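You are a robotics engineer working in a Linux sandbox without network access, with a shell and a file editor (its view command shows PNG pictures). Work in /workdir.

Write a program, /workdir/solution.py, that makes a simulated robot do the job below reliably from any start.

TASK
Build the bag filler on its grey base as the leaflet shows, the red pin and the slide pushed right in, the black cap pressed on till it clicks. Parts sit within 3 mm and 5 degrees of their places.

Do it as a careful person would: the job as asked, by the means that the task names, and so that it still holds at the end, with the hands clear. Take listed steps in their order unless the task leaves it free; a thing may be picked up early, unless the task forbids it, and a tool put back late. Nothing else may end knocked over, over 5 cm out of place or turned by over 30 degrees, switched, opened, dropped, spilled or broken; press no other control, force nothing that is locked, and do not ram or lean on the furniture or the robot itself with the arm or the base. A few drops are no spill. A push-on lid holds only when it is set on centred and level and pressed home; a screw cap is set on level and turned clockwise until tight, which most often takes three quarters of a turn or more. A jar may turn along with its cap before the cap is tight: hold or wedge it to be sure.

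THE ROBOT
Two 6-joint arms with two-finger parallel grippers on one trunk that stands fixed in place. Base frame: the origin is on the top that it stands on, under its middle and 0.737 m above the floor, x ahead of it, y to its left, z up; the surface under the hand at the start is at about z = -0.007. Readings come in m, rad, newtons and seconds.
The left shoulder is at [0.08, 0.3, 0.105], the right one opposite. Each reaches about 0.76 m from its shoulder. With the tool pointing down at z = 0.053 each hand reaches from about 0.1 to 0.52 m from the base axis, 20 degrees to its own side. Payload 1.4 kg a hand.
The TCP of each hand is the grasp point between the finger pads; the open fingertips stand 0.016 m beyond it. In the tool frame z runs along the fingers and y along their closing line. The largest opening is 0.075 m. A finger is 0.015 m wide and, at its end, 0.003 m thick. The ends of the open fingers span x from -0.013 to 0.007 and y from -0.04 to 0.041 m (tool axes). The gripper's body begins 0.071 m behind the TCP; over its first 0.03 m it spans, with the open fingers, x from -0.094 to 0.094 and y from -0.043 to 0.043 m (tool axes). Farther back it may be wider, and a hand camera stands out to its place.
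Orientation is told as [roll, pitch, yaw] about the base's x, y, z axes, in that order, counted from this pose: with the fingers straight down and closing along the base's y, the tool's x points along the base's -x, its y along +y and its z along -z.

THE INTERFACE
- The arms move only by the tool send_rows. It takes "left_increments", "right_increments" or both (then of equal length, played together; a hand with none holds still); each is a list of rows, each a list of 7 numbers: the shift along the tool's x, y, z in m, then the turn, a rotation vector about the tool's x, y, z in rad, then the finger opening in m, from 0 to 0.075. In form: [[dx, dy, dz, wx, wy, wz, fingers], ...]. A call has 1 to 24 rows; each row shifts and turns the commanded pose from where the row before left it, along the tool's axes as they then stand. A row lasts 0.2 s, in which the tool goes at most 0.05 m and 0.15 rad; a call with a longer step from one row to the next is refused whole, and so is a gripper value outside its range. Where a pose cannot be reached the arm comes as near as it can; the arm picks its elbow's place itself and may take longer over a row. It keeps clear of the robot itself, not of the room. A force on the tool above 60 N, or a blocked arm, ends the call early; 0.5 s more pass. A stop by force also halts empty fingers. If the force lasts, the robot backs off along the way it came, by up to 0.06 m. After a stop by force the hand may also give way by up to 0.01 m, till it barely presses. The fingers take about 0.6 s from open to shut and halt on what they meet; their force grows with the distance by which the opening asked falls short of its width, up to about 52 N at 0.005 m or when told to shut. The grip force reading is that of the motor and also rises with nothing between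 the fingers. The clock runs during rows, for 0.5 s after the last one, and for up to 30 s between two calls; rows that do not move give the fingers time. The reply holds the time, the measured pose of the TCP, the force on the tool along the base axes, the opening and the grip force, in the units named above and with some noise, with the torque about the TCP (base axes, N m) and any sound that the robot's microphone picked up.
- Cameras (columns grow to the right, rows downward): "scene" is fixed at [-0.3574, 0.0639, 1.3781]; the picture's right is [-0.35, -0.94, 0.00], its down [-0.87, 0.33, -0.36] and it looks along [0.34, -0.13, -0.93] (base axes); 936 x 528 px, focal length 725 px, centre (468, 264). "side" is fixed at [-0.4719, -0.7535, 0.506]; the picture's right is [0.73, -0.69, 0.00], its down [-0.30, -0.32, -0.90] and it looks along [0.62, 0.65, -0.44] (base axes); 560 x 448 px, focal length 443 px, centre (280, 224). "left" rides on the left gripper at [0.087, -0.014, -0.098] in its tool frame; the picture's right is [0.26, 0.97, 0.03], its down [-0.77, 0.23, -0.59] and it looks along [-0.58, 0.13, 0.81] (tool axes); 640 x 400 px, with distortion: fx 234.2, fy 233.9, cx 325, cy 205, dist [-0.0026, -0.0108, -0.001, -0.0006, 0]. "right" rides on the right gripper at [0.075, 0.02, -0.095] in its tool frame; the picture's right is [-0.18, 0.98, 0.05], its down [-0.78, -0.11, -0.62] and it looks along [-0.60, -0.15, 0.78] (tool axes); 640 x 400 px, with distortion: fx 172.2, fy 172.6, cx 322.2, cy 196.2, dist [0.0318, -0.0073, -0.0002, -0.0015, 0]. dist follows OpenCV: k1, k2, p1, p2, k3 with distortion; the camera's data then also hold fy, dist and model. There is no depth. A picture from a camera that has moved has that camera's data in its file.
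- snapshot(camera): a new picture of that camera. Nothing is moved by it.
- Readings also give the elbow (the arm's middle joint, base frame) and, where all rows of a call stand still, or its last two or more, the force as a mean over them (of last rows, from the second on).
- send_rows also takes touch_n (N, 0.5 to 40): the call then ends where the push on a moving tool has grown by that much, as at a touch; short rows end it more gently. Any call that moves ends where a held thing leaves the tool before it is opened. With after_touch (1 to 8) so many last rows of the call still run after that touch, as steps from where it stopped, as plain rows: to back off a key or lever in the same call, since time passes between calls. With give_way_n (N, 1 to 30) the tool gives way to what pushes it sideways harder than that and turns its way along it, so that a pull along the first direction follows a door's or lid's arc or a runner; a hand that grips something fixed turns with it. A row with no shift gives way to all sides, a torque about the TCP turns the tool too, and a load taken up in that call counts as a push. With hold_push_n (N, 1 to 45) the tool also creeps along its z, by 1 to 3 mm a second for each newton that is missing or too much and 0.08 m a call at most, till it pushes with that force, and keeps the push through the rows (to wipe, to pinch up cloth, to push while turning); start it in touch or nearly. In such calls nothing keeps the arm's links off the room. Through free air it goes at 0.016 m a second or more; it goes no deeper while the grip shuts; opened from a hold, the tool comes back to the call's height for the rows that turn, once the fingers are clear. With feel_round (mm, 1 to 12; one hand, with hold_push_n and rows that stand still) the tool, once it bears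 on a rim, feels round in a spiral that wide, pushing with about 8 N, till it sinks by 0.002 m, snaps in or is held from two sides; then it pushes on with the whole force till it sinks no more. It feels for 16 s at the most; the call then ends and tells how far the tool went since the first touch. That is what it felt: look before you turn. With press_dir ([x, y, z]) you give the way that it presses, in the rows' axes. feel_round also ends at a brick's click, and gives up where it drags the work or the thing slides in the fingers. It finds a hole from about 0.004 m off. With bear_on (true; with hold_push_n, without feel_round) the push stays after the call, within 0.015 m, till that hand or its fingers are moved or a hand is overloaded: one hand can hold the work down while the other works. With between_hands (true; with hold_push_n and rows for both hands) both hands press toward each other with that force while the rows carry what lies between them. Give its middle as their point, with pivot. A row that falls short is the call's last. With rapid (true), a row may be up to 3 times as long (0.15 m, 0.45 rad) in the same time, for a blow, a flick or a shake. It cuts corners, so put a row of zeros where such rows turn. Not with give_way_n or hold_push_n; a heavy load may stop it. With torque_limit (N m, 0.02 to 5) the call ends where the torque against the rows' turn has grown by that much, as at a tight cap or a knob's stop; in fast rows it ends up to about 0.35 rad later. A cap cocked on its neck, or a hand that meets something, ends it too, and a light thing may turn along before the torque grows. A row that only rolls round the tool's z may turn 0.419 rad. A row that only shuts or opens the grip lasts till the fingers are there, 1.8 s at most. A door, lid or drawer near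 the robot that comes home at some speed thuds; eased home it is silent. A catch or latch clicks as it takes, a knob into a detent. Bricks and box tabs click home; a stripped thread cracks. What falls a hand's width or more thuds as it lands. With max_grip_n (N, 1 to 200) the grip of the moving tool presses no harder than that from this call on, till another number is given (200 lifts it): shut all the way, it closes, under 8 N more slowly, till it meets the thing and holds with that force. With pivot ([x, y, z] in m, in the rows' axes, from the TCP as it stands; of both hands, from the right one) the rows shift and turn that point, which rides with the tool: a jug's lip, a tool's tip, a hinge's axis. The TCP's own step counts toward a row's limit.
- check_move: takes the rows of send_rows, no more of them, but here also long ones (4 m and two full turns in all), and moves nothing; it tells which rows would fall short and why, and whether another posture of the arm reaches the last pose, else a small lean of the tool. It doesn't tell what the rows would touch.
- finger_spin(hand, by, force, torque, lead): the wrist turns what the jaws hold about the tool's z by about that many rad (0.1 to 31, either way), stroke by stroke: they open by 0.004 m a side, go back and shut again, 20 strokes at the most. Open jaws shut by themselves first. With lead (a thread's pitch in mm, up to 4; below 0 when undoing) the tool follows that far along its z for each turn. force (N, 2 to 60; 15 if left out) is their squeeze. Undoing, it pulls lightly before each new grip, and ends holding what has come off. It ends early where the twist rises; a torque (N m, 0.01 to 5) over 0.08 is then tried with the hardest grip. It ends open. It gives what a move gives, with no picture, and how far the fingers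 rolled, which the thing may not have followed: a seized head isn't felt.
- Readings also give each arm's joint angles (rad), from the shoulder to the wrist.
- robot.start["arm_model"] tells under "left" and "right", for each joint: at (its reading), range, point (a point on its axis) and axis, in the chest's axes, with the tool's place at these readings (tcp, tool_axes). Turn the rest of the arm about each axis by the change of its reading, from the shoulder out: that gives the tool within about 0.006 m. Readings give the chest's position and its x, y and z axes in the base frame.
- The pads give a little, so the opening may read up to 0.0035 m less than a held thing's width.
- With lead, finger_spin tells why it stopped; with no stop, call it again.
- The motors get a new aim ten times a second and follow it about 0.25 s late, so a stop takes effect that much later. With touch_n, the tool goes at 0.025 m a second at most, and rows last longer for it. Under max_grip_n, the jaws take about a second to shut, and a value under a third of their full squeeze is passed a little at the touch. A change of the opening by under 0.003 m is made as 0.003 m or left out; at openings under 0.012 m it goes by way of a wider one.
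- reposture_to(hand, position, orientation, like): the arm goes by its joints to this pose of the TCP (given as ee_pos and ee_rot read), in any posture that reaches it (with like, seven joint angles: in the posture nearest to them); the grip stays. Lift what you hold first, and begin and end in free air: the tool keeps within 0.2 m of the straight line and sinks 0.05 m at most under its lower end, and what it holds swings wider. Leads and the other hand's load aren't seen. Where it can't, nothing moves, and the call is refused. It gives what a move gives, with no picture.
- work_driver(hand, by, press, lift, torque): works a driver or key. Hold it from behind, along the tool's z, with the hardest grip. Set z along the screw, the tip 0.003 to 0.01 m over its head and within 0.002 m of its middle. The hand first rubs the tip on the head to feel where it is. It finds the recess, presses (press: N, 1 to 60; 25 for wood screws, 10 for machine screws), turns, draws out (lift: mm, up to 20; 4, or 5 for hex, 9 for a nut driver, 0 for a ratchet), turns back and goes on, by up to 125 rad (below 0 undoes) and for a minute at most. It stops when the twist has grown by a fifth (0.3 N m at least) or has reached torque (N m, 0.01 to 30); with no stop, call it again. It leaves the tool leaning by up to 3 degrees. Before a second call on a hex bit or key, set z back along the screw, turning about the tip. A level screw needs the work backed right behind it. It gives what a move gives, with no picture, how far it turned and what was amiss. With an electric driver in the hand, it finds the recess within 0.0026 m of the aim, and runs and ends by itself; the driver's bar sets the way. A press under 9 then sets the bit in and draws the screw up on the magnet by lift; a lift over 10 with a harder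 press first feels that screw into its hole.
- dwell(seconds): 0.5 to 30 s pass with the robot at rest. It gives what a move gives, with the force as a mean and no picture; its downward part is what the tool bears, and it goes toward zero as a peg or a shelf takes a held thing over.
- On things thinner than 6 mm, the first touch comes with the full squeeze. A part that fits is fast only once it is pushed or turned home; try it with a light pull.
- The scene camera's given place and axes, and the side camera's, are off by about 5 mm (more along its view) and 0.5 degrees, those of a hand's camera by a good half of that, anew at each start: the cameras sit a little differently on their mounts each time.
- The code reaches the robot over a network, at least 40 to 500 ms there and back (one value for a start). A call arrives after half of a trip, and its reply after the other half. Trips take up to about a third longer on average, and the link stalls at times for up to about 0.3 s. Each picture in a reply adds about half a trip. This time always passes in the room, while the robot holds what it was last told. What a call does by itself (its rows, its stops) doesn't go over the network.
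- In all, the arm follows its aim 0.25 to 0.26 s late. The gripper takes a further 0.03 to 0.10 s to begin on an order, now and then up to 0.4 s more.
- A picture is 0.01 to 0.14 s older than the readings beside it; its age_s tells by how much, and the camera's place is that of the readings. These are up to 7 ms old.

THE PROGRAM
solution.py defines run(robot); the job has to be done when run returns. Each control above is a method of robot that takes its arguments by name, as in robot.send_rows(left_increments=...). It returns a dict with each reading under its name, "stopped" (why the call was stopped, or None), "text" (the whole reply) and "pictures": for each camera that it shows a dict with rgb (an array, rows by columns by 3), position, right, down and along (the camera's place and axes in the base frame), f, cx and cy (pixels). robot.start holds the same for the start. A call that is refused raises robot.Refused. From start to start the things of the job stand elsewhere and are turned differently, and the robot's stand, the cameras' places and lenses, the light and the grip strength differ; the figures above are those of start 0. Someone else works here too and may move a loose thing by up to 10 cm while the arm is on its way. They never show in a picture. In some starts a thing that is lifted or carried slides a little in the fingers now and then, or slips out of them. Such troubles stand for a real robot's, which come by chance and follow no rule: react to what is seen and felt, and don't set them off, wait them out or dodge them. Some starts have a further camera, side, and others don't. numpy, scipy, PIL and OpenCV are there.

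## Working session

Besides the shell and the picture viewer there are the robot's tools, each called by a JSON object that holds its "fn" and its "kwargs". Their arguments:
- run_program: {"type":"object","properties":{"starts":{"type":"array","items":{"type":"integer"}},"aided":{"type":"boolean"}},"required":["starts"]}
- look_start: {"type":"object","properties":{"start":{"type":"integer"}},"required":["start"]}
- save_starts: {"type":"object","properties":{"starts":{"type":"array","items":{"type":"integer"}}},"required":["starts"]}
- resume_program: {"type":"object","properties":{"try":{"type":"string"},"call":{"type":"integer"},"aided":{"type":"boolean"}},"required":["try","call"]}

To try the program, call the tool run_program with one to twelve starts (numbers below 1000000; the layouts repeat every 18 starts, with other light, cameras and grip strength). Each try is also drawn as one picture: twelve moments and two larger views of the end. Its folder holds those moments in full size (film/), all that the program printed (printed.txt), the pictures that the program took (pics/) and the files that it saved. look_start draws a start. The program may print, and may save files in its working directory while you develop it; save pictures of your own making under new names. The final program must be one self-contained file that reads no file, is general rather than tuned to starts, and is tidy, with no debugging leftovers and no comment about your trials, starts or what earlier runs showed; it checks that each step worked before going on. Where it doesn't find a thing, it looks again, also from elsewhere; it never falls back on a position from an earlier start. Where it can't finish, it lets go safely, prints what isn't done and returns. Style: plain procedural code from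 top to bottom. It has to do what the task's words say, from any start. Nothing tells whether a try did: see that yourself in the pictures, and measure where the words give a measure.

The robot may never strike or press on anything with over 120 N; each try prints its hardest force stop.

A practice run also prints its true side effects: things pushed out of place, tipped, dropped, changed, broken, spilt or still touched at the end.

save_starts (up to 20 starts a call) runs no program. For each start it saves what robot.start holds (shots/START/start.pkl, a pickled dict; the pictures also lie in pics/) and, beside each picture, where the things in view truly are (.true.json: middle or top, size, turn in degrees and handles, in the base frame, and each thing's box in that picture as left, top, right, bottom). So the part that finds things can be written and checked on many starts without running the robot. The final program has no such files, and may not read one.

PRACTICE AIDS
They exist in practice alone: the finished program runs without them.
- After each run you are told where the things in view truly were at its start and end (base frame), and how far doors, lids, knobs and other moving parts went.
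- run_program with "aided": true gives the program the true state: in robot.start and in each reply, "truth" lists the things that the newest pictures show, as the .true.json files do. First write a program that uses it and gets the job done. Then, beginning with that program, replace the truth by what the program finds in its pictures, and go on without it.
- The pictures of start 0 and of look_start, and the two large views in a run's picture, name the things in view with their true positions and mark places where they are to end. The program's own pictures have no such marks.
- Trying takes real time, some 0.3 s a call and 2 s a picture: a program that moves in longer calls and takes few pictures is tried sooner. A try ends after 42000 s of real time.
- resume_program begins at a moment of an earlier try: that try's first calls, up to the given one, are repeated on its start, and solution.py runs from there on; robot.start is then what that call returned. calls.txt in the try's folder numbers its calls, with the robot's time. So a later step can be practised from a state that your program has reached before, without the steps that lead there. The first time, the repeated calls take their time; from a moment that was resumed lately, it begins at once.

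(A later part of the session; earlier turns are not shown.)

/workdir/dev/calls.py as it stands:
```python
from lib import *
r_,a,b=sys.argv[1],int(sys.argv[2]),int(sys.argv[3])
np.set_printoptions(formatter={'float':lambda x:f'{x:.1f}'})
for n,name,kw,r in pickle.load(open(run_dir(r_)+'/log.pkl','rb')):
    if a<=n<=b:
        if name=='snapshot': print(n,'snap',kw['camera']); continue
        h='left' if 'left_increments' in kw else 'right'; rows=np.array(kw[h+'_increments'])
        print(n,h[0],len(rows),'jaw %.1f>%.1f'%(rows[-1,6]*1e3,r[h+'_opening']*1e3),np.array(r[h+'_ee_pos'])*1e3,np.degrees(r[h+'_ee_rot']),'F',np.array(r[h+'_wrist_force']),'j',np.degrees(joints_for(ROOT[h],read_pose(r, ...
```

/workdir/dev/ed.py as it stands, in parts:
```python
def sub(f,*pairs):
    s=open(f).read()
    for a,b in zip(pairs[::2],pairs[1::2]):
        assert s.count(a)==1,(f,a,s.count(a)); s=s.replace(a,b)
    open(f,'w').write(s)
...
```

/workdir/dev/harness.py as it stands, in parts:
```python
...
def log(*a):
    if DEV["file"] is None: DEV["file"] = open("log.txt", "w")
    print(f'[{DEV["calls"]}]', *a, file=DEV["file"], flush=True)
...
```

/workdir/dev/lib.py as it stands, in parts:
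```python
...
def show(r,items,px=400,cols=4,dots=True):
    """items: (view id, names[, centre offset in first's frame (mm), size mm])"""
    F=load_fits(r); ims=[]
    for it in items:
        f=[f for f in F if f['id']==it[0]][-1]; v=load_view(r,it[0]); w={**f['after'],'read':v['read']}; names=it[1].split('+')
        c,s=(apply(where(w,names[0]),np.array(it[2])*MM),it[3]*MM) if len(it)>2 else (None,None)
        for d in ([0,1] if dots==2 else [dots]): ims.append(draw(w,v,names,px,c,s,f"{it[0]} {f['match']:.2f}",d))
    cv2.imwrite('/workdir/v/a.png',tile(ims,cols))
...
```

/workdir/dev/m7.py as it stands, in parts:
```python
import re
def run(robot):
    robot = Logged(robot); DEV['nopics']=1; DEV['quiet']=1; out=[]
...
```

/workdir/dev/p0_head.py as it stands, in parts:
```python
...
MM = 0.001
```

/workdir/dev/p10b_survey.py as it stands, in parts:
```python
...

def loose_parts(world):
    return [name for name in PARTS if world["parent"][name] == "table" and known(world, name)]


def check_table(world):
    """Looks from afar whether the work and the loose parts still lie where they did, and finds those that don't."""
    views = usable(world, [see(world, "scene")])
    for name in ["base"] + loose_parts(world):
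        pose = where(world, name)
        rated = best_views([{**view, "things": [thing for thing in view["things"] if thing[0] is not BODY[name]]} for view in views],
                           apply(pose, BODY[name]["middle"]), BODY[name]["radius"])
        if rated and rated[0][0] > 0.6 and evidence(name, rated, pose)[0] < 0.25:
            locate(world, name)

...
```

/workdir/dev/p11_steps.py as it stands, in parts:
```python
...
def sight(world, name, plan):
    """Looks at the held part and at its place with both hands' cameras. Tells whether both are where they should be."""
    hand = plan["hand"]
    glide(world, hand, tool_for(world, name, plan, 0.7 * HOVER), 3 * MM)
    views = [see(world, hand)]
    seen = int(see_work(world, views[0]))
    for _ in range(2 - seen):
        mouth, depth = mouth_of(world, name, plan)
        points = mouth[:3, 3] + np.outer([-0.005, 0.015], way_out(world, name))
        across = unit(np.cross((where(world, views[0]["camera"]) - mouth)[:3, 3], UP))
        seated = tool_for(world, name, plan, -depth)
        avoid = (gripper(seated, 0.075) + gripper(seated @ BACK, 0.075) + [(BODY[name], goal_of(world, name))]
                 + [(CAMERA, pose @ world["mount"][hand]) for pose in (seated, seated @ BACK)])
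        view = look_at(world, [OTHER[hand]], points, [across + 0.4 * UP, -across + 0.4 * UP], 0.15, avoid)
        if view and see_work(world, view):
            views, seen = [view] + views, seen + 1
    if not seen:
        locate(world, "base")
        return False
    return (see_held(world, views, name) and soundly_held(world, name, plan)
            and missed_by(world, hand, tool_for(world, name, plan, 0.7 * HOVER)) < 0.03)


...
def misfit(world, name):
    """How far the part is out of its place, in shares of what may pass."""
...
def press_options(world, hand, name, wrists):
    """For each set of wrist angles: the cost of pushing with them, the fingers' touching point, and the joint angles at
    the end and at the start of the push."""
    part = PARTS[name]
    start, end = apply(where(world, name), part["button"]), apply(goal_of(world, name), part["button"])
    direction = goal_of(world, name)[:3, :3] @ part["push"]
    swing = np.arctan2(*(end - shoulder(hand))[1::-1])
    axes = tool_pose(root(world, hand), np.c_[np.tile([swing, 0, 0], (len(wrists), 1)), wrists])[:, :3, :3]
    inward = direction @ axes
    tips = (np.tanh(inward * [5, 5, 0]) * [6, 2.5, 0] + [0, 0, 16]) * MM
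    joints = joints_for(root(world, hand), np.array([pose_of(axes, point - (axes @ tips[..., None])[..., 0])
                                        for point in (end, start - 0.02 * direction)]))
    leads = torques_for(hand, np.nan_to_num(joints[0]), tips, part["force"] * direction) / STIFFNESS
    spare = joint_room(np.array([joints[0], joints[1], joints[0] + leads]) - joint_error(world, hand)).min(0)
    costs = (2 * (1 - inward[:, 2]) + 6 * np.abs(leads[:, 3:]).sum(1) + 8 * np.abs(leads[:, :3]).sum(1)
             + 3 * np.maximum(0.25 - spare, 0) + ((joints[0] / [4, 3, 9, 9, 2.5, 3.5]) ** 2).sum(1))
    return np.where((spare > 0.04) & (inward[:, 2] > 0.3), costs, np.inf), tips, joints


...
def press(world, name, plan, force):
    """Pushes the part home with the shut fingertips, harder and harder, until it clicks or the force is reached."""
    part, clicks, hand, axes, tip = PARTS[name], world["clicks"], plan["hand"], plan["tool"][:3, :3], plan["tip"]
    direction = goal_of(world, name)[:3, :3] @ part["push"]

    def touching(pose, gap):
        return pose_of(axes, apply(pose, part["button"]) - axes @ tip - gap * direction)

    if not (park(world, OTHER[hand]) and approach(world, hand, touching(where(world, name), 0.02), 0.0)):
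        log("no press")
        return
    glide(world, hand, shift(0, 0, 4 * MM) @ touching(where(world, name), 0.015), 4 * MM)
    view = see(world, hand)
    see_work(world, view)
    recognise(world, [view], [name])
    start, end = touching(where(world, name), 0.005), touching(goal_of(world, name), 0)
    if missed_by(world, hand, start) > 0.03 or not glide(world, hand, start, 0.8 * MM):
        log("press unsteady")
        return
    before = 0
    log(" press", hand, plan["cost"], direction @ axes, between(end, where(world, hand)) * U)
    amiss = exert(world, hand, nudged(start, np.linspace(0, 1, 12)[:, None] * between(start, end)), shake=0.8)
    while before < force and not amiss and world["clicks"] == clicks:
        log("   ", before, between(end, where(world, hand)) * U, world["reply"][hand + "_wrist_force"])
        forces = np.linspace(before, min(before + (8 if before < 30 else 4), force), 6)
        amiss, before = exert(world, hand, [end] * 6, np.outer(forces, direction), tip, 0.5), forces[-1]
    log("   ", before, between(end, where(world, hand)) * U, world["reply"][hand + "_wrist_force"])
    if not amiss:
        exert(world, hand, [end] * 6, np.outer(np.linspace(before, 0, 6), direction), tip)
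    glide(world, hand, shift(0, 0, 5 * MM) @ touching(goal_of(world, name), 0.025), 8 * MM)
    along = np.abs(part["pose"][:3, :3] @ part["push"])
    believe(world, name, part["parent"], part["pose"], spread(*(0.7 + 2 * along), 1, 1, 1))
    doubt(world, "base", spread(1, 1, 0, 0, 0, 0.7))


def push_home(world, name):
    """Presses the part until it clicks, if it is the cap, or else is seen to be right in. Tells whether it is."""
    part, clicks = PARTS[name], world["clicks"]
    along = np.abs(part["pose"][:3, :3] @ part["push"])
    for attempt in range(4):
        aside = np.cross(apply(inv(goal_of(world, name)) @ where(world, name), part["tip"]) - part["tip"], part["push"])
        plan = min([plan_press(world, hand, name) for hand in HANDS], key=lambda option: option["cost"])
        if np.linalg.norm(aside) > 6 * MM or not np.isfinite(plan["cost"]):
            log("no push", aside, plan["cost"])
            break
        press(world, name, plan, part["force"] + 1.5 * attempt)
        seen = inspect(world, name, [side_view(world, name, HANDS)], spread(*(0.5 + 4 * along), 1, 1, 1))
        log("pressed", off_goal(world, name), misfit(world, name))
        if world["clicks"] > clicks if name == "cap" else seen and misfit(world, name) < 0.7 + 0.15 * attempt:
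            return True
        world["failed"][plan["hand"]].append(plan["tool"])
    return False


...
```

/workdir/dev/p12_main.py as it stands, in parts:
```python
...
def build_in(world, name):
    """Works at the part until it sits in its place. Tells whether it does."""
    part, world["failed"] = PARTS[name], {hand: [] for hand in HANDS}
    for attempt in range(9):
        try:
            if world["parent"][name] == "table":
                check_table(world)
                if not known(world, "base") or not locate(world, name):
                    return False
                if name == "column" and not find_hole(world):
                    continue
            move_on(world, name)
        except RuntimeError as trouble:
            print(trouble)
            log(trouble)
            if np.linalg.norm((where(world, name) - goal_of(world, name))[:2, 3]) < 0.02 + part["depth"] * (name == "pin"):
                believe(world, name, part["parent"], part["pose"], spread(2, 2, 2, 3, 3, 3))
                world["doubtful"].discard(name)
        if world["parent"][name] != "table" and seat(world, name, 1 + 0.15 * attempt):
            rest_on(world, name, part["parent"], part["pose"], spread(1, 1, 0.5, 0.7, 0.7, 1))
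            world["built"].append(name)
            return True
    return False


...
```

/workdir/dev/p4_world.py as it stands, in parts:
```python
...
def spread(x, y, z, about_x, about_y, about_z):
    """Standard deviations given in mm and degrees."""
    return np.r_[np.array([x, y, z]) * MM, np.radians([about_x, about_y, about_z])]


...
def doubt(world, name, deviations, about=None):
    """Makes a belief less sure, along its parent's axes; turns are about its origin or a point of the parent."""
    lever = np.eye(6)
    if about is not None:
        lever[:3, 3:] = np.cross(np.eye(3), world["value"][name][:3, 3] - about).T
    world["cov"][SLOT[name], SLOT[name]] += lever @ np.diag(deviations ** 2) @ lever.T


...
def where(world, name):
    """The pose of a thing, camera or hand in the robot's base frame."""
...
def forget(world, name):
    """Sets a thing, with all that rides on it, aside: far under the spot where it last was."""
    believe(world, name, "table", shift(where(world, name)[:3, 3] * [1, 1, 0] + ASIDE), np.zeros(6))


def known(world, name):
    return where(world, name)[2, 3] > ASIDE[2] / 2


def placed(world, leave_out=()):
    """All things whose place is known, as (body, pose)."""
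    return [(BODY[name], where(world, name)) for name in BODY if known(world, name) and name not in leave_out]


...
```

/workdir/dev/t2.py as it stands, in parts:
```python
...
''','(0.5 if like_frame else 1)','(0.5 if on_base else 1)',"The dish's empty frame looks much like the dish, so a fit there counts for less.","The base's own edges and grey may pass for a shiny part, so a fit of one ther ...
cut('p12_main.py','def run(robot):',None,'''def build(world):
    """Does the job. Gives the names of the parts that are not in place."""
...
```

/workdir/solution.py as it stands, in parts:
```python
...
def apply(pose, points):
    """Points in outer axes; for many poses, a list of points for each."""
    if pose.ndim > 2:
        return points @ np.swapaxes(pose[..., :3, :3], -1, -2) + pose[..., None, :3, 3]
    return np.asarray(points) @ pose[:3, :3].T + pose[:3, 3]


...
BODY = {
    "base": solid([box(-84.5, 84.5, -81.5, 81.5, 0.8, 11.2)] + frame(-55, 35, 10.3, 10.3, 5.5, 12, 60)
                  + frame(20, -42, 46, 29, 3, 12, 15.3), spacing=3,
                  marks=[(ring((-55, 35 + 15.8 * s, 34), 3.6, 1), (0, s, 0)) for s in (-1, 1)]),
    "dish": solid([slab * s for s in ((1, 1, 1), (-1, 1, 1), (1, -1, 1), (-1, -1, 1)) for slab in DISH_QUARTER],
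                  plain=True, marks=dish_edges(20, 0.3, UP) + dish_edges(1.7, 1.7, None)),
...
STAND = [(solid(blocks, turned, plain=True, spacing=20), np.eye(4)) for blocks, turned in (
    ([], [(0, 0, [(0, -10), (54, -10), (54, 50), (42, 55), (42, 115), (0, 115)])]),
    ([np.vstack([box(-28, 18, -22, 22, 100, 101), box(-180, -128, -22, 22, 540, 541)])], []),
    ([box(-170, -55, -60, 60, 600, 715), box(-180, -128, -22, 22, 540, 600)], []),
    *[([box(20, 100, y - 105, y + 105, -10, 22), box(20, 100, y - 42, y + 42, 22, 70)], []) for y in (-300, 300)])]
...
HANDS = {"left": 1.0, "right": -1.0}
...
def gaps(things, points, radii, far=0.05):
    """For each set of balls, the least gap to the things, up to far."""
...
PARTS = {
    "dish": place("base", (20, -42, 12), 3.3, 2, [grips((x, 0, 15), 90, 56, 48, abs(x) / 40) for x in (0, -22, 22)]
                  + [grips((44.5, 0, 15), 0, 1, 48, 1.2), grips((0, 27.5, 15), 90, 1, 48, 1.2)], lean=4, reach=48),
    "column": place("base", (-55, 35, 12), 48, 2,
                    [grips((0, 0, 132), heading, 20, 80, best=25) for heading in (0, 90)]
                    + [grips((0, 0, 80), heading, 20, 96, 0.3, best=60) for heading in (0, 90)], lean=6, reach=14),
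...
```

```bash
cd /workdir/dev; python3 judge.py '025*'; python3 moves.py '025*'; grep -v " see " ../runs/025_start1/log.txt | awk '/checkpoint cap/{f=1} f' | cut -c1-170 | head -90
```

```text
025_start0 703 calls OK dis0.7 col1.1 pin2.1 hea0.6 cap2.4 spo0.3 sli1.3 cov1.3 hop1.0 lid2.3
025_start1 592 calls BAD dis1.4 col0.9 hea0.8 cap2.2 pin[1, -3, 0, 0, 0] spout[113, -52, -70, 0, 0] slide[176, -36, -129, -85, 0]
025_start8 465 calls OK dis1.1 col0.8 pin1.5 hea0.4 cap2.2 spo1.6 sli0.4 cov2.1 hop2.5 lid0.7
025_start0 121-127(pin) head [-2,-6,0,1]; 121-127(pin) cap [0,-7,0,1]; 121-127(pin) board [-1,-6,0,0]
025_start1 368-370(cap) base [-2,-13,0,-2]; 395-399(cap) spout [0,0,50,0]; 399-401(cap) spout [340,191,18,16]; 401-403(cap) spout [-5,1,-40,-1]; 403-411(cap) spout [4,0,-28,1]; 430-434(cap) spout [-1,1,48,0]; 434-436(cap) spout [-204,-278,10,-46]; 436-438(cap) spout [-4,8,-31,0]; 438-446(cap) spout [-2,-2,-27,1]; 465-469(cap) spout [1,0,49,0]; 469-471(cap) spout [246,268,26,74]; 471-473(cap) spout [-6,0,-43,0]; 473-481(cap) spout [1,3,-32,1]; 522-526(cap) spout [0,0,49,1]; 526-528(cap) spout [-243,-272,12,-46]; 528-530(cap) spout [-1,5,-31,0]; 530-538(cap) spout [1,-4,-30,0]
025_start8 
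[220] == checkpoint cap 529s
[224] cap left cost 2.6 spots 0 [4.9 -0.0 19.0] [-0.4 -0.0 -0.9] [0.0 -1.0 0.0]
[246]  hover [2.4 1.4 14.2 -4.4 4.4 -0.3]
[247]  touch [4.0 4.0 9.2 -3.1 3.9 0.2]
[248]  drag  [2.6 3.0 9.1 -2.6 3.3 -0.0]
[249]  erect [2.1 1.7 9.9 1.9 -1.1 -0.0]
[250]  push  [2.4 3.2 9.6 2.0 -0.8 -0.1] [1.2, 0.4, 5.2]
[251]  relax [2.3 3.3 9.8 2.1 -1.0 0.0]
[258]  hover [-2.1 2.9 14.8 -4.3 -4.2 0.1]
[259]  touch [-2.1 2.4 9.6 -3.4 -4.4 -0.1]
[260]  drag  [0.8 -1.5 8.4 -4.0 -4.0 0.2]
[261]  erect [1.1 -2.0 4.4 0.4 0.7 0.0]
[262]  push  [0.7 -0.0 2.7 0.9 -0.4 0.0] [2.0, 1.1, 6.6]
[263]  push  [0.5 0.0 2.3 0.9 -0.2 -0.1] [1.8, -0.1, 6.0]
[264]     send_rows {} heard: snap
[264]  push  [-0.1 -0.3 1.2 0.7 -0.2 -0.0] [0.6, 0.0, 6.1]
[265]  push  [0.1 -0.6 0.8 0.5 -0.0 0.3] [0.9, 1.2, 12.4]
[266]  relax [0.5 -0.2 1.6 0.7 -0.1 0.3]
[271] let go True [0.2 -0.1 1.8 -0.6 -0.5 0.3] 0.907932383380034
[271] let go True [0.2 -0.1 1.8 -0.6 -0.5 0.3] 0.907932383380034
[278]  press left 3.8917318535970757 [0.2 -0.0 1.0] [-0.1 -0.0 6.5 0.1 0.1 -0.1]
[279]     0 [1.2 -0.3 1.6 -0.1 -0.7 0.1] [2.2, 0.4, 2.2]
[280]     8.0 [1.1 -0.1 0.8 -0.2 -0.8 0.1] [1.0, -0.7, 9.5]
[281]     16.0 [1.2 -0.0 0.1 -0.0 -0.7 0.0] [1.5, -0.7, 15.6]
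[282]     24.0 [1.0 -0.2 -1.4 0.0 -0.2 -0.1] [-0.3, -0.5, 22.7]
[283]     32.0 [0.9 -0.7 -4.3 0.1 0.3 -0.1] [1.2, -0.1, 27.4]
[284]     36.0 [1.1 -0.5 -4.5 0.1 0.4 -0.1] [-1.2, 0.9, 28.8]
[285]     40.0 [1.1 -0.1 -5.0 0.1 0.4 0.2] [-0.3, -0.1, 33.7]
[286]     44.0 [1.0 -0.4 -5.3 0.1 0.5 0.0] [0.2, -0.3, 36.6]
[287]     48.0 [1.1 0.1 -5.5 0.1 0.6 0.2] [1.4, -0.3, 41.6]
[292] pressed [0.1 0.7 1.0 -0.8 0.1 0.0] 0.4990953948991674
[297]  press left 4.718086729226921 [0.3 -0.0 1.0] [-0.3 0.1 6.5 -0.1 0.2 0.3]
[298]     0 [2.2 -0.3 1.5 -0.0 -0.8 0.3] [1.5, -0.9, 1.5]
[299]     8.0 [1.8 -0.5 0.4 0.3 -0.5 -0.0] [1.0, 0.6, 8.8]
[300]     16.0 [1.7 -0.5 -0.2 0.4 -0.6 -0.0] [0.8, 0.1, 17.1]
[301]     24.0 [1.9 -0.3 -2.7 0.5 -0.1 0.0] [-0.9, -0.7, 20.7]
[302]     32.0 [1.0 0.3 -4.9 0.7 0.4 -0.1] [0.6, 0.5, 26.1]
[303]     36.0 [0.7 0.7 -5.3 0.7 0.7 -0.1] [1.5, -1.1, 30.7]
[304]     40.0 [0.5 0.6 -5.3 0.9 0.9 -0.2] [1.7, 0.2, 33.7]
[305]     44.0 [0.2 0.8 -5.6 0.7 0.8 -0.2] [1.1, -0.3, 37.7]
[306]     48.0 [0.1 1.0 -6.0 0.8 0.9 -0.1] [-0.2, -0.8, 39.7]
[307]     49.5 [-0.1 0.5 -6.1 0.9 0.7 -0.2] [1.1, 0.1, 43.7]
[312] pressed [0.5 0.3 1.1 -0.4 1.0 0.0] 0.5347441500568209
[317]  press left 4.877877695405034 [0.3 0.0 1.0] [-0.5 -0.4 7.0 0.1 0.1 -0.1]
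[318]     0 [0.6 -1.0 1.9 0.1 -0.5 -0.2] [2.2, -0.5, 4.1]
[319]     8.0 [0.4 -0.4 1.2 0.2 -0.3 -0.2] [2.0, 0.6, 9.0]
[320]     16.0 [0.2 0.0 0.2 0.1 -0.5 -0.1] [-0.4, -0.1, 16.0]
[321]     24.0 [-0.2 0.0 -2.8 0.3 0.3 -0.1] [0.1, -1.1, 21.6]
[322]     32.0 [-0.9 0.3 -4.5 0.5 0.8 -0.1] [0.5, 0.4, 26.3]
[323]     36.0 [-0.6 0.5 -4.8 0.6 0.9 -0.0] [0.5, 0.0, 31.5]
[324]     40.0 [-1.1 0.6 -5.0 0.4 0.6 -0.0] [0.8, -0.4, 35.3]
[325]     44.0 [-1.4 0.6 -5.5 0.5 1.0 0.1] [-1.1, 0.6, 37.8]
[326]     48.0 [-1.3 1.2 -5.7 0.5 1.1 0.1] [1.3, -1.1, 42.7]
[327]     51.0 [-1.4 1.4 -5.9 0.5 1.3 0.0] [1.0, -0.7, 44.3]
[332] pressed [0.0 0.7 1.3 -0.3 0.4 0.0] 0.6399670874985826
[337]  press left 6.921689811201605 [-0.0 0.3 1.0] [0.4 0.0 6.3 -0.2 0.1 -0.1]
[338]     0 [-0.4 -0.1 1.9 0.2 -0.7 0.2] [1.5, 0.7, 1.8]
[339]     8.0 [-0.4 1.5 0.3 0.7 -0.6 -0.0] [0.0, -0.8, 9.5]
[340]     16.0 [0.1 2.7 -0.6 0.8 -0.3 0.1] [0.5, 0.3, 16.8]
[341]     24.0 [-0.2 3.1 -4.0 1.2 0.0 0.1] [-0.4, -0.2, 21.5]
[342]     32.0 [-0.8 3.5 -5.5 1.4 0.2 -0.2] [-0.3, 0.6, 27.5]
[343]     36.0 [-0.8 4.0 -5.8 1.5 0.8 -0.1] [0.0, -0.3, 31.6]
[344]     40.0 [-0.8 4.4 -5.8 1.5 0.6 -0.0] [0.9, -0.6, 37.5]
[345]     44.0 [-1.3 4.5 -6.3 1.6 0.7 -0.2] [-0.3, -1.0, 37.9]
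[346]     48.0 [-1.4 4.5 -6.8 1.8 0.8 -0.3] [0.3, -0.1, 42.0]
[347]     52.0 [-1.4 5.6 -6.9 1.8 0.9 -0.2] [-0.9, -0.8, 45.7]
[348]     52.5 [-1.4 5.5 -7.1 1.8 0.9 -0.2] [-1.7, -0.6, 45.9]
[353] pressed [0.2 1.1 0.9 -0.7 0.4 0.0] 0.4457601395160222
[353] cap right cost 3.3 spots 0 [8.9 0.0 16.0] [0.7 0.0 -0.7] [0.0 1.0 0.0]
[368] grip won't do True
[368] set down
[369]     send_rows {} stopped in row 6 (right hand): the held thing left the tool; the commanded pose is now the measured one
[369] the cap has slipped out of the fingers
[374]  find cap 0.00 5s [261.9 180.1 -5009.8]
[377]  find cap 0.46 7s [214.6 90.3 16.1]
[380]  find cap 0.00 8s [214.6 90.3 -5009.8]
[383]  find cap 0.00 8s [214.6 90.3 -5009.8]
[386]  find cap 0.61 7s [42.6 104.5 -9.8]
[388] spout left cost 4.8 spots 1 [6.4 -0.0 53.6] [-0.1 -0.0 -1.0] [0.0 -1.0 0.0]
[399] set down
[415]  find cap 0.00 4s [42.6 104.7 -5009.8]
[418]  find cap 0.00 5s [42.6 104.7 -5009.8]
[421]  find cap 0.51 6s [379.5 301.3 -9.8]
[425] spout left cost 4.5 spots 1 [0.0 0.0 54.0] [0.0 0.0 -1.0] [0.0 1.0 0.0]
[434] set down
[450]  find cap 0.00 4s [379.6 301.5 -5009.8]
[453]  find cap 0.00 5s [379.6 301.5 -5009.8]
[456]  find cap 0.68 2s [171.9 26.7 -9.8]
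[460] spout left cost 4.5 spots 1 [0.0 0.0 54.0] [0.0 0.0 -1.0] [0.0 1.0 0.0]
[469] set down
```

```bash
cd /workdir/dev; cat > brief.sh <<'E'
#!/bin/bash
# brief.sh RUNDIR : one line per part
grep -vE " see | touch| drag | erect| push |^\[[0-9]+\]     [0-9]|let go| hover" ../runs/$1/log.txt | awk '/checkpoint dish/{f=1} f' | sed -E 's/ \[[-0-9. ]+\]//g; s/([0-9]\.[0-9])[0-9]+/\1/g; s/ +/ /g; s/send_rows \{\} //; s/hand out of reach, approached as far as the arm can: row [0-9]+ //; s/ spots 0//; s/ cost//; s/; short by.*//' | cut -c1-90 | awk '/checkpoint/{printf "\n%s %s: ", $1, $4; next} {printf "%s; ", $0}'; echo
E
chmod +x brief.sh; ./brief.sh 025_start0; ./brief.sh 025_start8; cat p10_find.py | sed -n '/^def try_pose/,$p'
```

```text
[40] dish: [43] dish right 2.7; [67] relax; 
[72] column: [78] hole True; [78] column right 2.0; [105] relax; 
[110] pin: [114] pin right 5.9; [141] relax; [152] press right 1.2; [159] pressed 0.3; [161] still dish 0.8; 
[161] head: [164] head right 2.8; [198] relax; 
[204] cap: [207] cap left 2.7; [230] heard: snap; [231] relax; [243] press right 5.6; [257] pressed 0.7; [263] press right 6.2; [278] pressed 0.7; [284] press right 7.0; [299] pressed 0.5; [305] press right 7.4; [315] stopped in row 6 (right hand): the arm was blocked (hand on something outside); the ; [320] pressed 0.3; [320] cap left 2.0; [332] heard: pop; [336] unsteady; [349] heard: snap; [350] relax; [362] press right 8.2; [370] stopped in row 6 (right hand): the arm was blocked (hand on something outside); the ; [375] pressed 0.5; [381] press right 7.9; [396] pressed 0.7; [401] press right 8.4; [416] pressed 0.5; [422] press right 8.6; [429] stopped in row 5 (right hand): the arm was blocked (hand on something outside); the ; [434] pressed 0.4; [434] cap left 2.0;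 [444] heard: pop; [447] unsteady; [458] relax; [472] heard: snap; [473] relax; [485] press right 9.4; [492] heard: pop | stopped in row 6 (right hand): the arm was blocked; the commanded pose ; [497] pressed 1.0; [502] press right 9.6; [504] heard: snap; [509] pressed 0.7; 
[509] spout: [513] spout right 1.7; [539] relax; 
[544] slide: [547] slide right 3.8; [573] relax; [586] press right 1.7; [593] pressed 0.4; 
[593] cover: [596] cover right 1.1; [619] relax; 
[624] hopper: [628] hopper right 1.4; [653] relax; 
[658] lid: [662] lid right 2.4; [687] relax; [695] still pin 0.8; [697] still slide 0.2; [699] still dish 0.6; 
[703] end: [703] end 1755s 166 pics; 

[34] dish: [37] dish right 0.4; [60] relax; 
[65] column: [70] hole True; [70] column left 0.6; [99] relax; 
[104] pin: [108] pin left 1.9; [132] relax; [144] press left 0.7; [150] pressed 0.4; [152] still dish 0.4; 
[152] head: [156] head right 2.3; [189] relax; 
[195] cap: [199] cap right 1.8; [227] relax; [239] press right 5.2; [245] heard: snap; [250] pressed 0.9; 
[250] spout: [253] spout right 1.5; [276] relax; 
[281] slide: [284] slide right 5.5 spots 1; [295] set down; [310] slide right 1.6; [333] relax; [345] press left 0.5; [352] pressed 0.4; 
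[352] cover: [355] cover right 2.2; [379] relax; 
[384] hopper: [388] hopper right 1.1; [413] relax; 
[418] lid: [422] lid right 2.0; [449] relax; [456] still pin 0.4; [459] still slide 0.2; [461] still dish 0.2; 
[465] end: [465] end 1106s 139 pics; 
def try_pose(world, name, rated, pose, slack):
    """Fits the thing to the views from this pose. Gives how well it agrees with them, and the world with that fit.

    The base's own edges and grey may pass for a shiny part, so a fit of one there counts for less."""
    trial, body = at_readings(world, rated[0][1]["read"]), BODY[name]
    tilt = {"head": 7, "pin": 3, "column": 1}.get(name, 0.3) + 4 * (abs(pose[2, 2]) < 0.99)
    believe(trial, name, "table", inv(where(world, "table")) @ pose, spread(300, 300, 0.5 * tilt, 0, 0, 0))
    doubt(trial, name, spread(0, 0, 0, tilt, tilt, 3), apply(trial["value"][name], body["middle"]))
    relative = influence(trial, name) - influence(trial, rated[0][1]["camera"])
    learn(trial, moving(relative, apply(pose, body["middle"]))[:2], np.zeros(2), [slack] * 2)
    if not recognise(trial, [view for _, view in rated], [name]):
        return 0.0, world
    on_base = name in SHINY and top_under(trial, where(trial, name)[None, :3, 3])[0] > 10 * MM
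    return np.prod(evidence(name, rated, where(trial, name))) * (0.5 if on_base else 1), at_readings(trial, world["read"])


def top_under(world, points):
    """The height over the table of the board or the base under each point; 0 where there is neither."""
    heights = np.zeros(len(points))
    for name, height in (("base", 12 * MM), ("board", 8 * MM)):
        if known(world, name):
            heights[distance(BODY[name], apply(inv(where(world, name)), points) * [1, 1, 0] + 4 * MM * UP) < 0] = height
    return heights


def find(world, name, views, enough=0.4, rounds=5):
    """Searches the views for a thing whose place is not known. Gives how well it agrees with them; 0 if not found."""
    body, views = BODY[name], usable(world, views)
    patch, step = np.array(PATCHES[name][0]) * MM, np.clip(body["radius"] / 14, 2.5 * MM, 0.01)
    batches, best, others = [], (enough, None), placed(world, ["board"]) * (name != "board") + STAND
    if name == "pin" and known(world, "board"):
        pose = where(world, "board") @ CRADLED
        rated = best_views(views, pose[:3, 3], body["radius"])
        if rated and evidence(name, rated, pose)[1] > 0.8:
            believe(world, name, "board", CRADLED, spread(2, 3, 1, 2, 1, 4))
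            attach(world, name, "table")
            return 0.9
    for unusual, rest in enumerate(rest_poses(name) if views else []):
        tiles = likely_tiles(world, name, views, apply(rest, patch)[2], 16 * step)
        batches += [(i + 3.5 * bool(unusual), 0.75 if unusual else 1.0, rest, tiles[8 * i:8 * i + 8]) for i in range(rounds)]
    for order, trust, rest, tiles in sorted(batches, key=lambda batch: batch[0]):
        if order >= rounds or best[0] > (1 - 0.04 * order if trust == 1 else 0.6):
            continue
        guesses = []
        for spot in tiles:
            rated = best_views(views, spot, body["radius"])
            for score, pose in rough_poses(world, name, rated, rest, spot, step) if rated else []:
                if gaps(others, apply(pose, body["inside"][:600]), 0.0) > -step - 2 * MM:
                    guesses.append((trust * score / SURE.get(name, 0.5) * evidence(name, rated, pose)[1], pose))
        for score, pose in sorted(guesses, key=lambda guess: -guess[0])[:4]:
            rated = best_views(views, apply(pose, patch), body["radius"])
            if rated and score > 0.2 + 0.6 * best[0]:
                quality, fitted = try_pose(world, name, rated, pose, 0.5 * step + 2 * MM)
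                best = max(best, (trust * quality, fitted), key=lambda result: result[0])
    world.update(best[1] or {})
    return best[0] if best[1] else 0.0
```

```bash
cd /workdir/dev; awk -F'[][]' '$2>=114 && $2<=132' ../runs/025_start0/log.txt | cut -c1-190; python3 calls.py 025_start0 118 128 | cut -c1-150; cat > t.py <<'E'
from lib import *
show('025_start0',[(119,'pin+board',(0,0,20),130),(121,'pin+board',(0,0,20),130),(127,'pin+board',(0,0,20),160)],px=400,cols=3)
E
python3 t.py
```

```text
[114]  see l114 pin 63 63 moved [-0.4 -0.1 0.2 0.2 1.4 0.5] err [-1.7 0.7 -0.1] yaw 0.4 tilt 92.2/90
[114] pin right cost 5.9 spots 0 [-3.0 -0.0 11.4] [0.0 1.0 -0.1] [1.0 0.0 0.0]
[119]  see r119 pin 71 71 moved [-0.6 1.6 -0.9 0.0 0.2 -0.2] err [-2.3 2.2 -1.0] yaw -1.8 tilt 92.3/90
[121]  see r121 pin 72 73 moved [-0.3 0.7 -0.2 -0.0 -0.1 -0.2] err [-2.6 2.8 -1.2] yaw -1.9 tilt 92.3/90
[127]  see r127 pin 68 70 70 54 moved [0.1 2.4 -0.7 0.1 -1.4 -0.6] err [-3.1 1.5 -0.2] yaw -0.8 tilt 90.6/90
[130]  see r130 pin 62 67 68 48 moved [3.2 0.6 -2.4 -2.2 -3.0 0.1] err [4.4 -1.5 -5.7] yaw -23.1 tilt 99.5/83
118 r 10 jaw 28.0>27.6 [208.1 222.0 64.6] [-40.6 -7.4 179.1] F [0.3 0.2 -0.4] j [ 74  29   4  18  15 -97] 
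119 snap right
120 r 10 jaw 28.0>27.6 [203.6 239.7 46.3] [-40.9 -7.8 179.2] F [-0.7 -4.2 0.1] j [ 75  33   2  16  15 -96] 
121 snap right
122 r 10 jaw 28.0>27.6 [200.3 255.6 29.7] [-40.9 -8.0 178.8] F [-0.3 -2.1 0.4] j [ 76  38  -1  14  14 -95] 
123 r 9 jaw 28.0>27.6 [200.0 255.8 29.5] [-40.9 -7.5 179.1] F [-0.7 -0.6 0.8] j [ 76  38  -1  14  14 -95] 
124 r 1 jaw 0.0>16.4 [199.9 255.3 29.0] [-40.9 -7.4 179.2] F [0.6 1.3 1.0] j [ 76  38  -1  14  14 -95] 
125 r 12 jaw 0.0>16.8 [199.5 252.5 71.1] [-40.0 -7.5 179.2] F [-0.4 -1.3 -1.0] j [ 76  34  -6  24  14 -95] 
126 r 10 jaw 0.0>16.8 [200.5 254.7 79.9] [-40.9 -7.4 179.3] F [0.3 1.1 0.3] j [ 76  34  -7  24  14 -95] 
127 snap right
128 r 24 jaw 0.0>16.8 [307.8 -163.1 76.6] [27.3 -34.8 16.9] F [-0.3 0.7 -1.1] j [ 13 -16  47  26  30  -4] 
```

View /workdir/v/a.png

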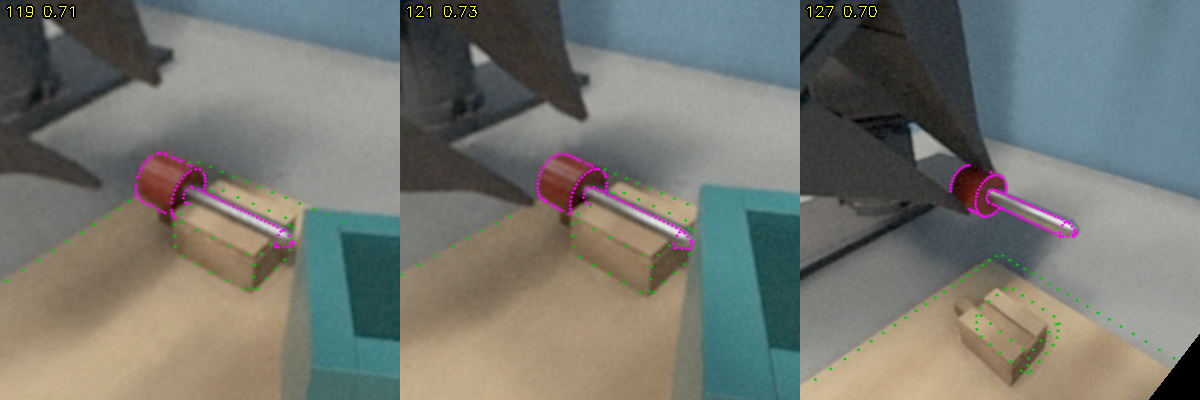

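```bash
cd /workdir/dev; grep -h "heard" ../runs/0{18,2[0-9]}_start*/log.txt | sed -E 's/.*(heard[^|]*).*/\1/' | sort | uniq -c; grep -n "clicks" p*.py | cut -c1-170; cat p0_head.py
```

```text
      2 heard: pop
      1 heard: pop 
     11 heard: snap
p11_steps.py:280:    """Pushes the part home with the shut fingertips, harder and harder, until it clicks or the force is reached."""
p11_steps.py:281:    part, clicks, hand, axes, tip = PARTS[name], world["clicks"], plan["hand"], plan["tool"][:3, :3], plan["tip"]
p11_steps.py:301:    while before < force and not amiss and world["clicks"] == clicks:
p11_steps.py:315:    """Presses the part until it clicks, if it is the cap, or else is seen to be right in. Tells whether it is."""
p11_steps.py:316:    part, clicks = PARTS[name], world["clicks"]
p11_steps.py:327:        if world["clicks"] > clicks if name == "cap" else seen and misfit(world, name) < 0.7 + 0.15 * attempt:
p4_world.py:22:             "failed": {hand: [] for hand in HANDS}, "clicks": 0, "dice": np.random.default_rng(0)}
p7_move.py:14:    world["clicks"] += any(sound in reply["text"] for sound in ("snap", "click"))
"""Builds the bag filler: dish, column, pin, head, cap, spout, slide, cover, hopper and lid, in the leaflet's order."""
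from functools import lru_cache

import cv2
import numpy as np
from scipy.sparse.csgraph import dijkstra
from scipy.spatial import ConvexHull, cKDTree
from scipy.spatial.transform import Rotation

MM = 0.001
```

```bash
cd /workdir/dev; cat > t.py <<'E'
from ed import *
sub('p0_head.py','from functools import lru_cache','import re\nfrom functools import lru_cache')
sub('p4_world.py','"clicks": 0,','"clicked": False,')
sub('p7_move.py','''    world["clicks"] += any(sound in reply["text"] for sound in ("snap", "click"))
''','''    for sound in re.findall(r"\\b(snap|click|pop)\\b", reply["text"]):
        world["clicked"] = sound != "pop"
''')
sub('p11_steps.py','''until it clicks or the force is reached."""
    part, clicks, hand, axes, tip = PARTS[name], world["clicks"], plan''','''until it clicks or the force is reached.

    Tells whether the push could be made as planned."""
    part, hand, axes, tip = PARTS[name], plan''','and world["clicks"] == clicks:','and not world["clicked"]:',
'''        log("no press")
        return
''','''        log("no press")
        return False
''','''        log("press unsteady")
        return
''','''        log("press unsteady")
        return False
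''','''    doubt(world, "base", spread(1, 1, 0, 0, 0, 0.7))
''','''    doubt(world, "base", spread(1, 1, 0, 0, 0, 0.7))
    return not amiss
''','    part, clicks = PARTS[name], world["clicks"]\n','    part = PARTS[name]\n',
'''        press(world, name, plan, part["force"] + 1.5 * attempt)
''','''        if not press(world, name, plan, part["force"] + 1.5 * attempt):
            world["failed"][plan["hand"]].append(plan["tool"])
''','''        if world["clicks"] > clicks if name == "cap" else seen and misfit(world, name) < 0.7 + 0.15 * attempt:
            return True
        world["failed"][plan["hand"]].append(plan["tool"])
''','''        if world["clicked"] if name == "cap" else seen and misfit(world, name) < 0.7 + 0.15 * attempt:
            return True
''','''    if not seen:
        forget(world, name)
''','''    if name == "cap" and world["clicked"]:
        return True
    if not seen:
        forget(world, name)
''')
sub('p12_main.py','''    part, world["failed"] = PARTS[name], {hand: [] for hand in HANDS}
''','''    part = PARTS[name]
    world.update(failed={hand: [] for hand in HANDS}, clicked=False)
''','< 0.02 + part["depth"]','< 0.03 + part["depth"]')
sub('p10_find.py','''    batches, best, others = [], (enough, None), placed(world, ["board"]) * (name != "board") + STAND
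''','''    batches, best = [], (enough, None)
''','''                if gaps(others, apply(pose, body["inside"][:600]), 0.0) > -step - 2 * MM:
''','''                if vacant(world, name, pose, step + 2 * MM):
''','def find(world','''def loose_parts(world):
    return [name for name in PARTS if world["parent"][name] == "table" and known(world, name)]


def vacant(world, name, pose, slack):
    """Whether the thing could lie in this pose: neither sunk in another one nor within the bore of a loose part."""
    others, middle = placed(world, ["board"]) * (name != "board") + STAND, apply(pose, BODY[name]["middle"])
    bores = [where(world, other)[:3, 3] for other in loose_parts(world) if other in ("spout", "slide", "cover", "hopper")]
    return (gaps(others, apply(pose, BODY[name]["inside"][:600]), 0.0) > -slack
            and all(np.linalg.norm((bore - middle)[:2]) > 0.015 for bore in bores))


def find(world''')
sub('p10b_survey.py','''def loose_parts(world):
    return [name for name in PARTS if world["parent"][name] == "table" and known(world, name)]


''','')
E
python3 t.py; cat > names.py <<'E'
"""undefined and unused names in the built solution"""
import ast,builtins,symtable,sys
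src=open('/workdir/solution.py').read(); top=symtable.symtable(src,'s','exec'); G={s.get_name() for s in top.get_symbols() if s.is_assigned() or s.is_imported()}; used={s.get_name() for s in top.get_symbols() if s.is_referenced()}
def walk(t):
    free=set()
    for c in t.get_children(): free|=walk(c)
    for s in t.get_symbols():
        n=s.get_name()
        if s.is_global() and s.is_referenced():
            used.add(n)
            if n not in G and not hasattr(builtins,n): print('undefined',n,'in',t.get_name())
        elif t is not top and s.is_local() and not s.is_referenced() and n not in free and n[0] not in '_.' and len(sys.argv)>1: print('unused',n,'in',t.get_name())
    return free|{s.get_name() for s in t.get_symbols() if s.is_free()}
walk(top)
if len(sys.argv)>1: print('unused globals',sorted(G-used))
E
python3 build.py m6; python3 names.py 1
```

```text
unused y0 in box
unused y1 in box
unused z0 in box
unused z1 in box
unused on in solid
unused facing in dish_edges
unused forces in torques_for
unused points in torques_for
unused step in corrected
unused world in placed
unused leave_out in placed
unused opening in gripper
unused camera in edge_pieces
unused things in edge_pieces
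unused hand in fit_fingers
unused opening in hand_balls
unused links in room
unused points in look_at
unused sides in look_at
unused far in look_at
unused avoid in look_at
unused width in grips
unused most in grips
unused cost in grips
unused best in grips
unused level in grips
unused kind in work_costs
unused holds in spot_costs
unused kind in genexpr
unused around in best_views
unused ray in rough_poses
unused world in loose_parts
unused unusual in find
unused fall in see_held
unused w in small
undefined lead in state
unused globals ['DISH_QUARTER', '_sys', 'calibrate', 'finger', 'from_truth', 'state']
```

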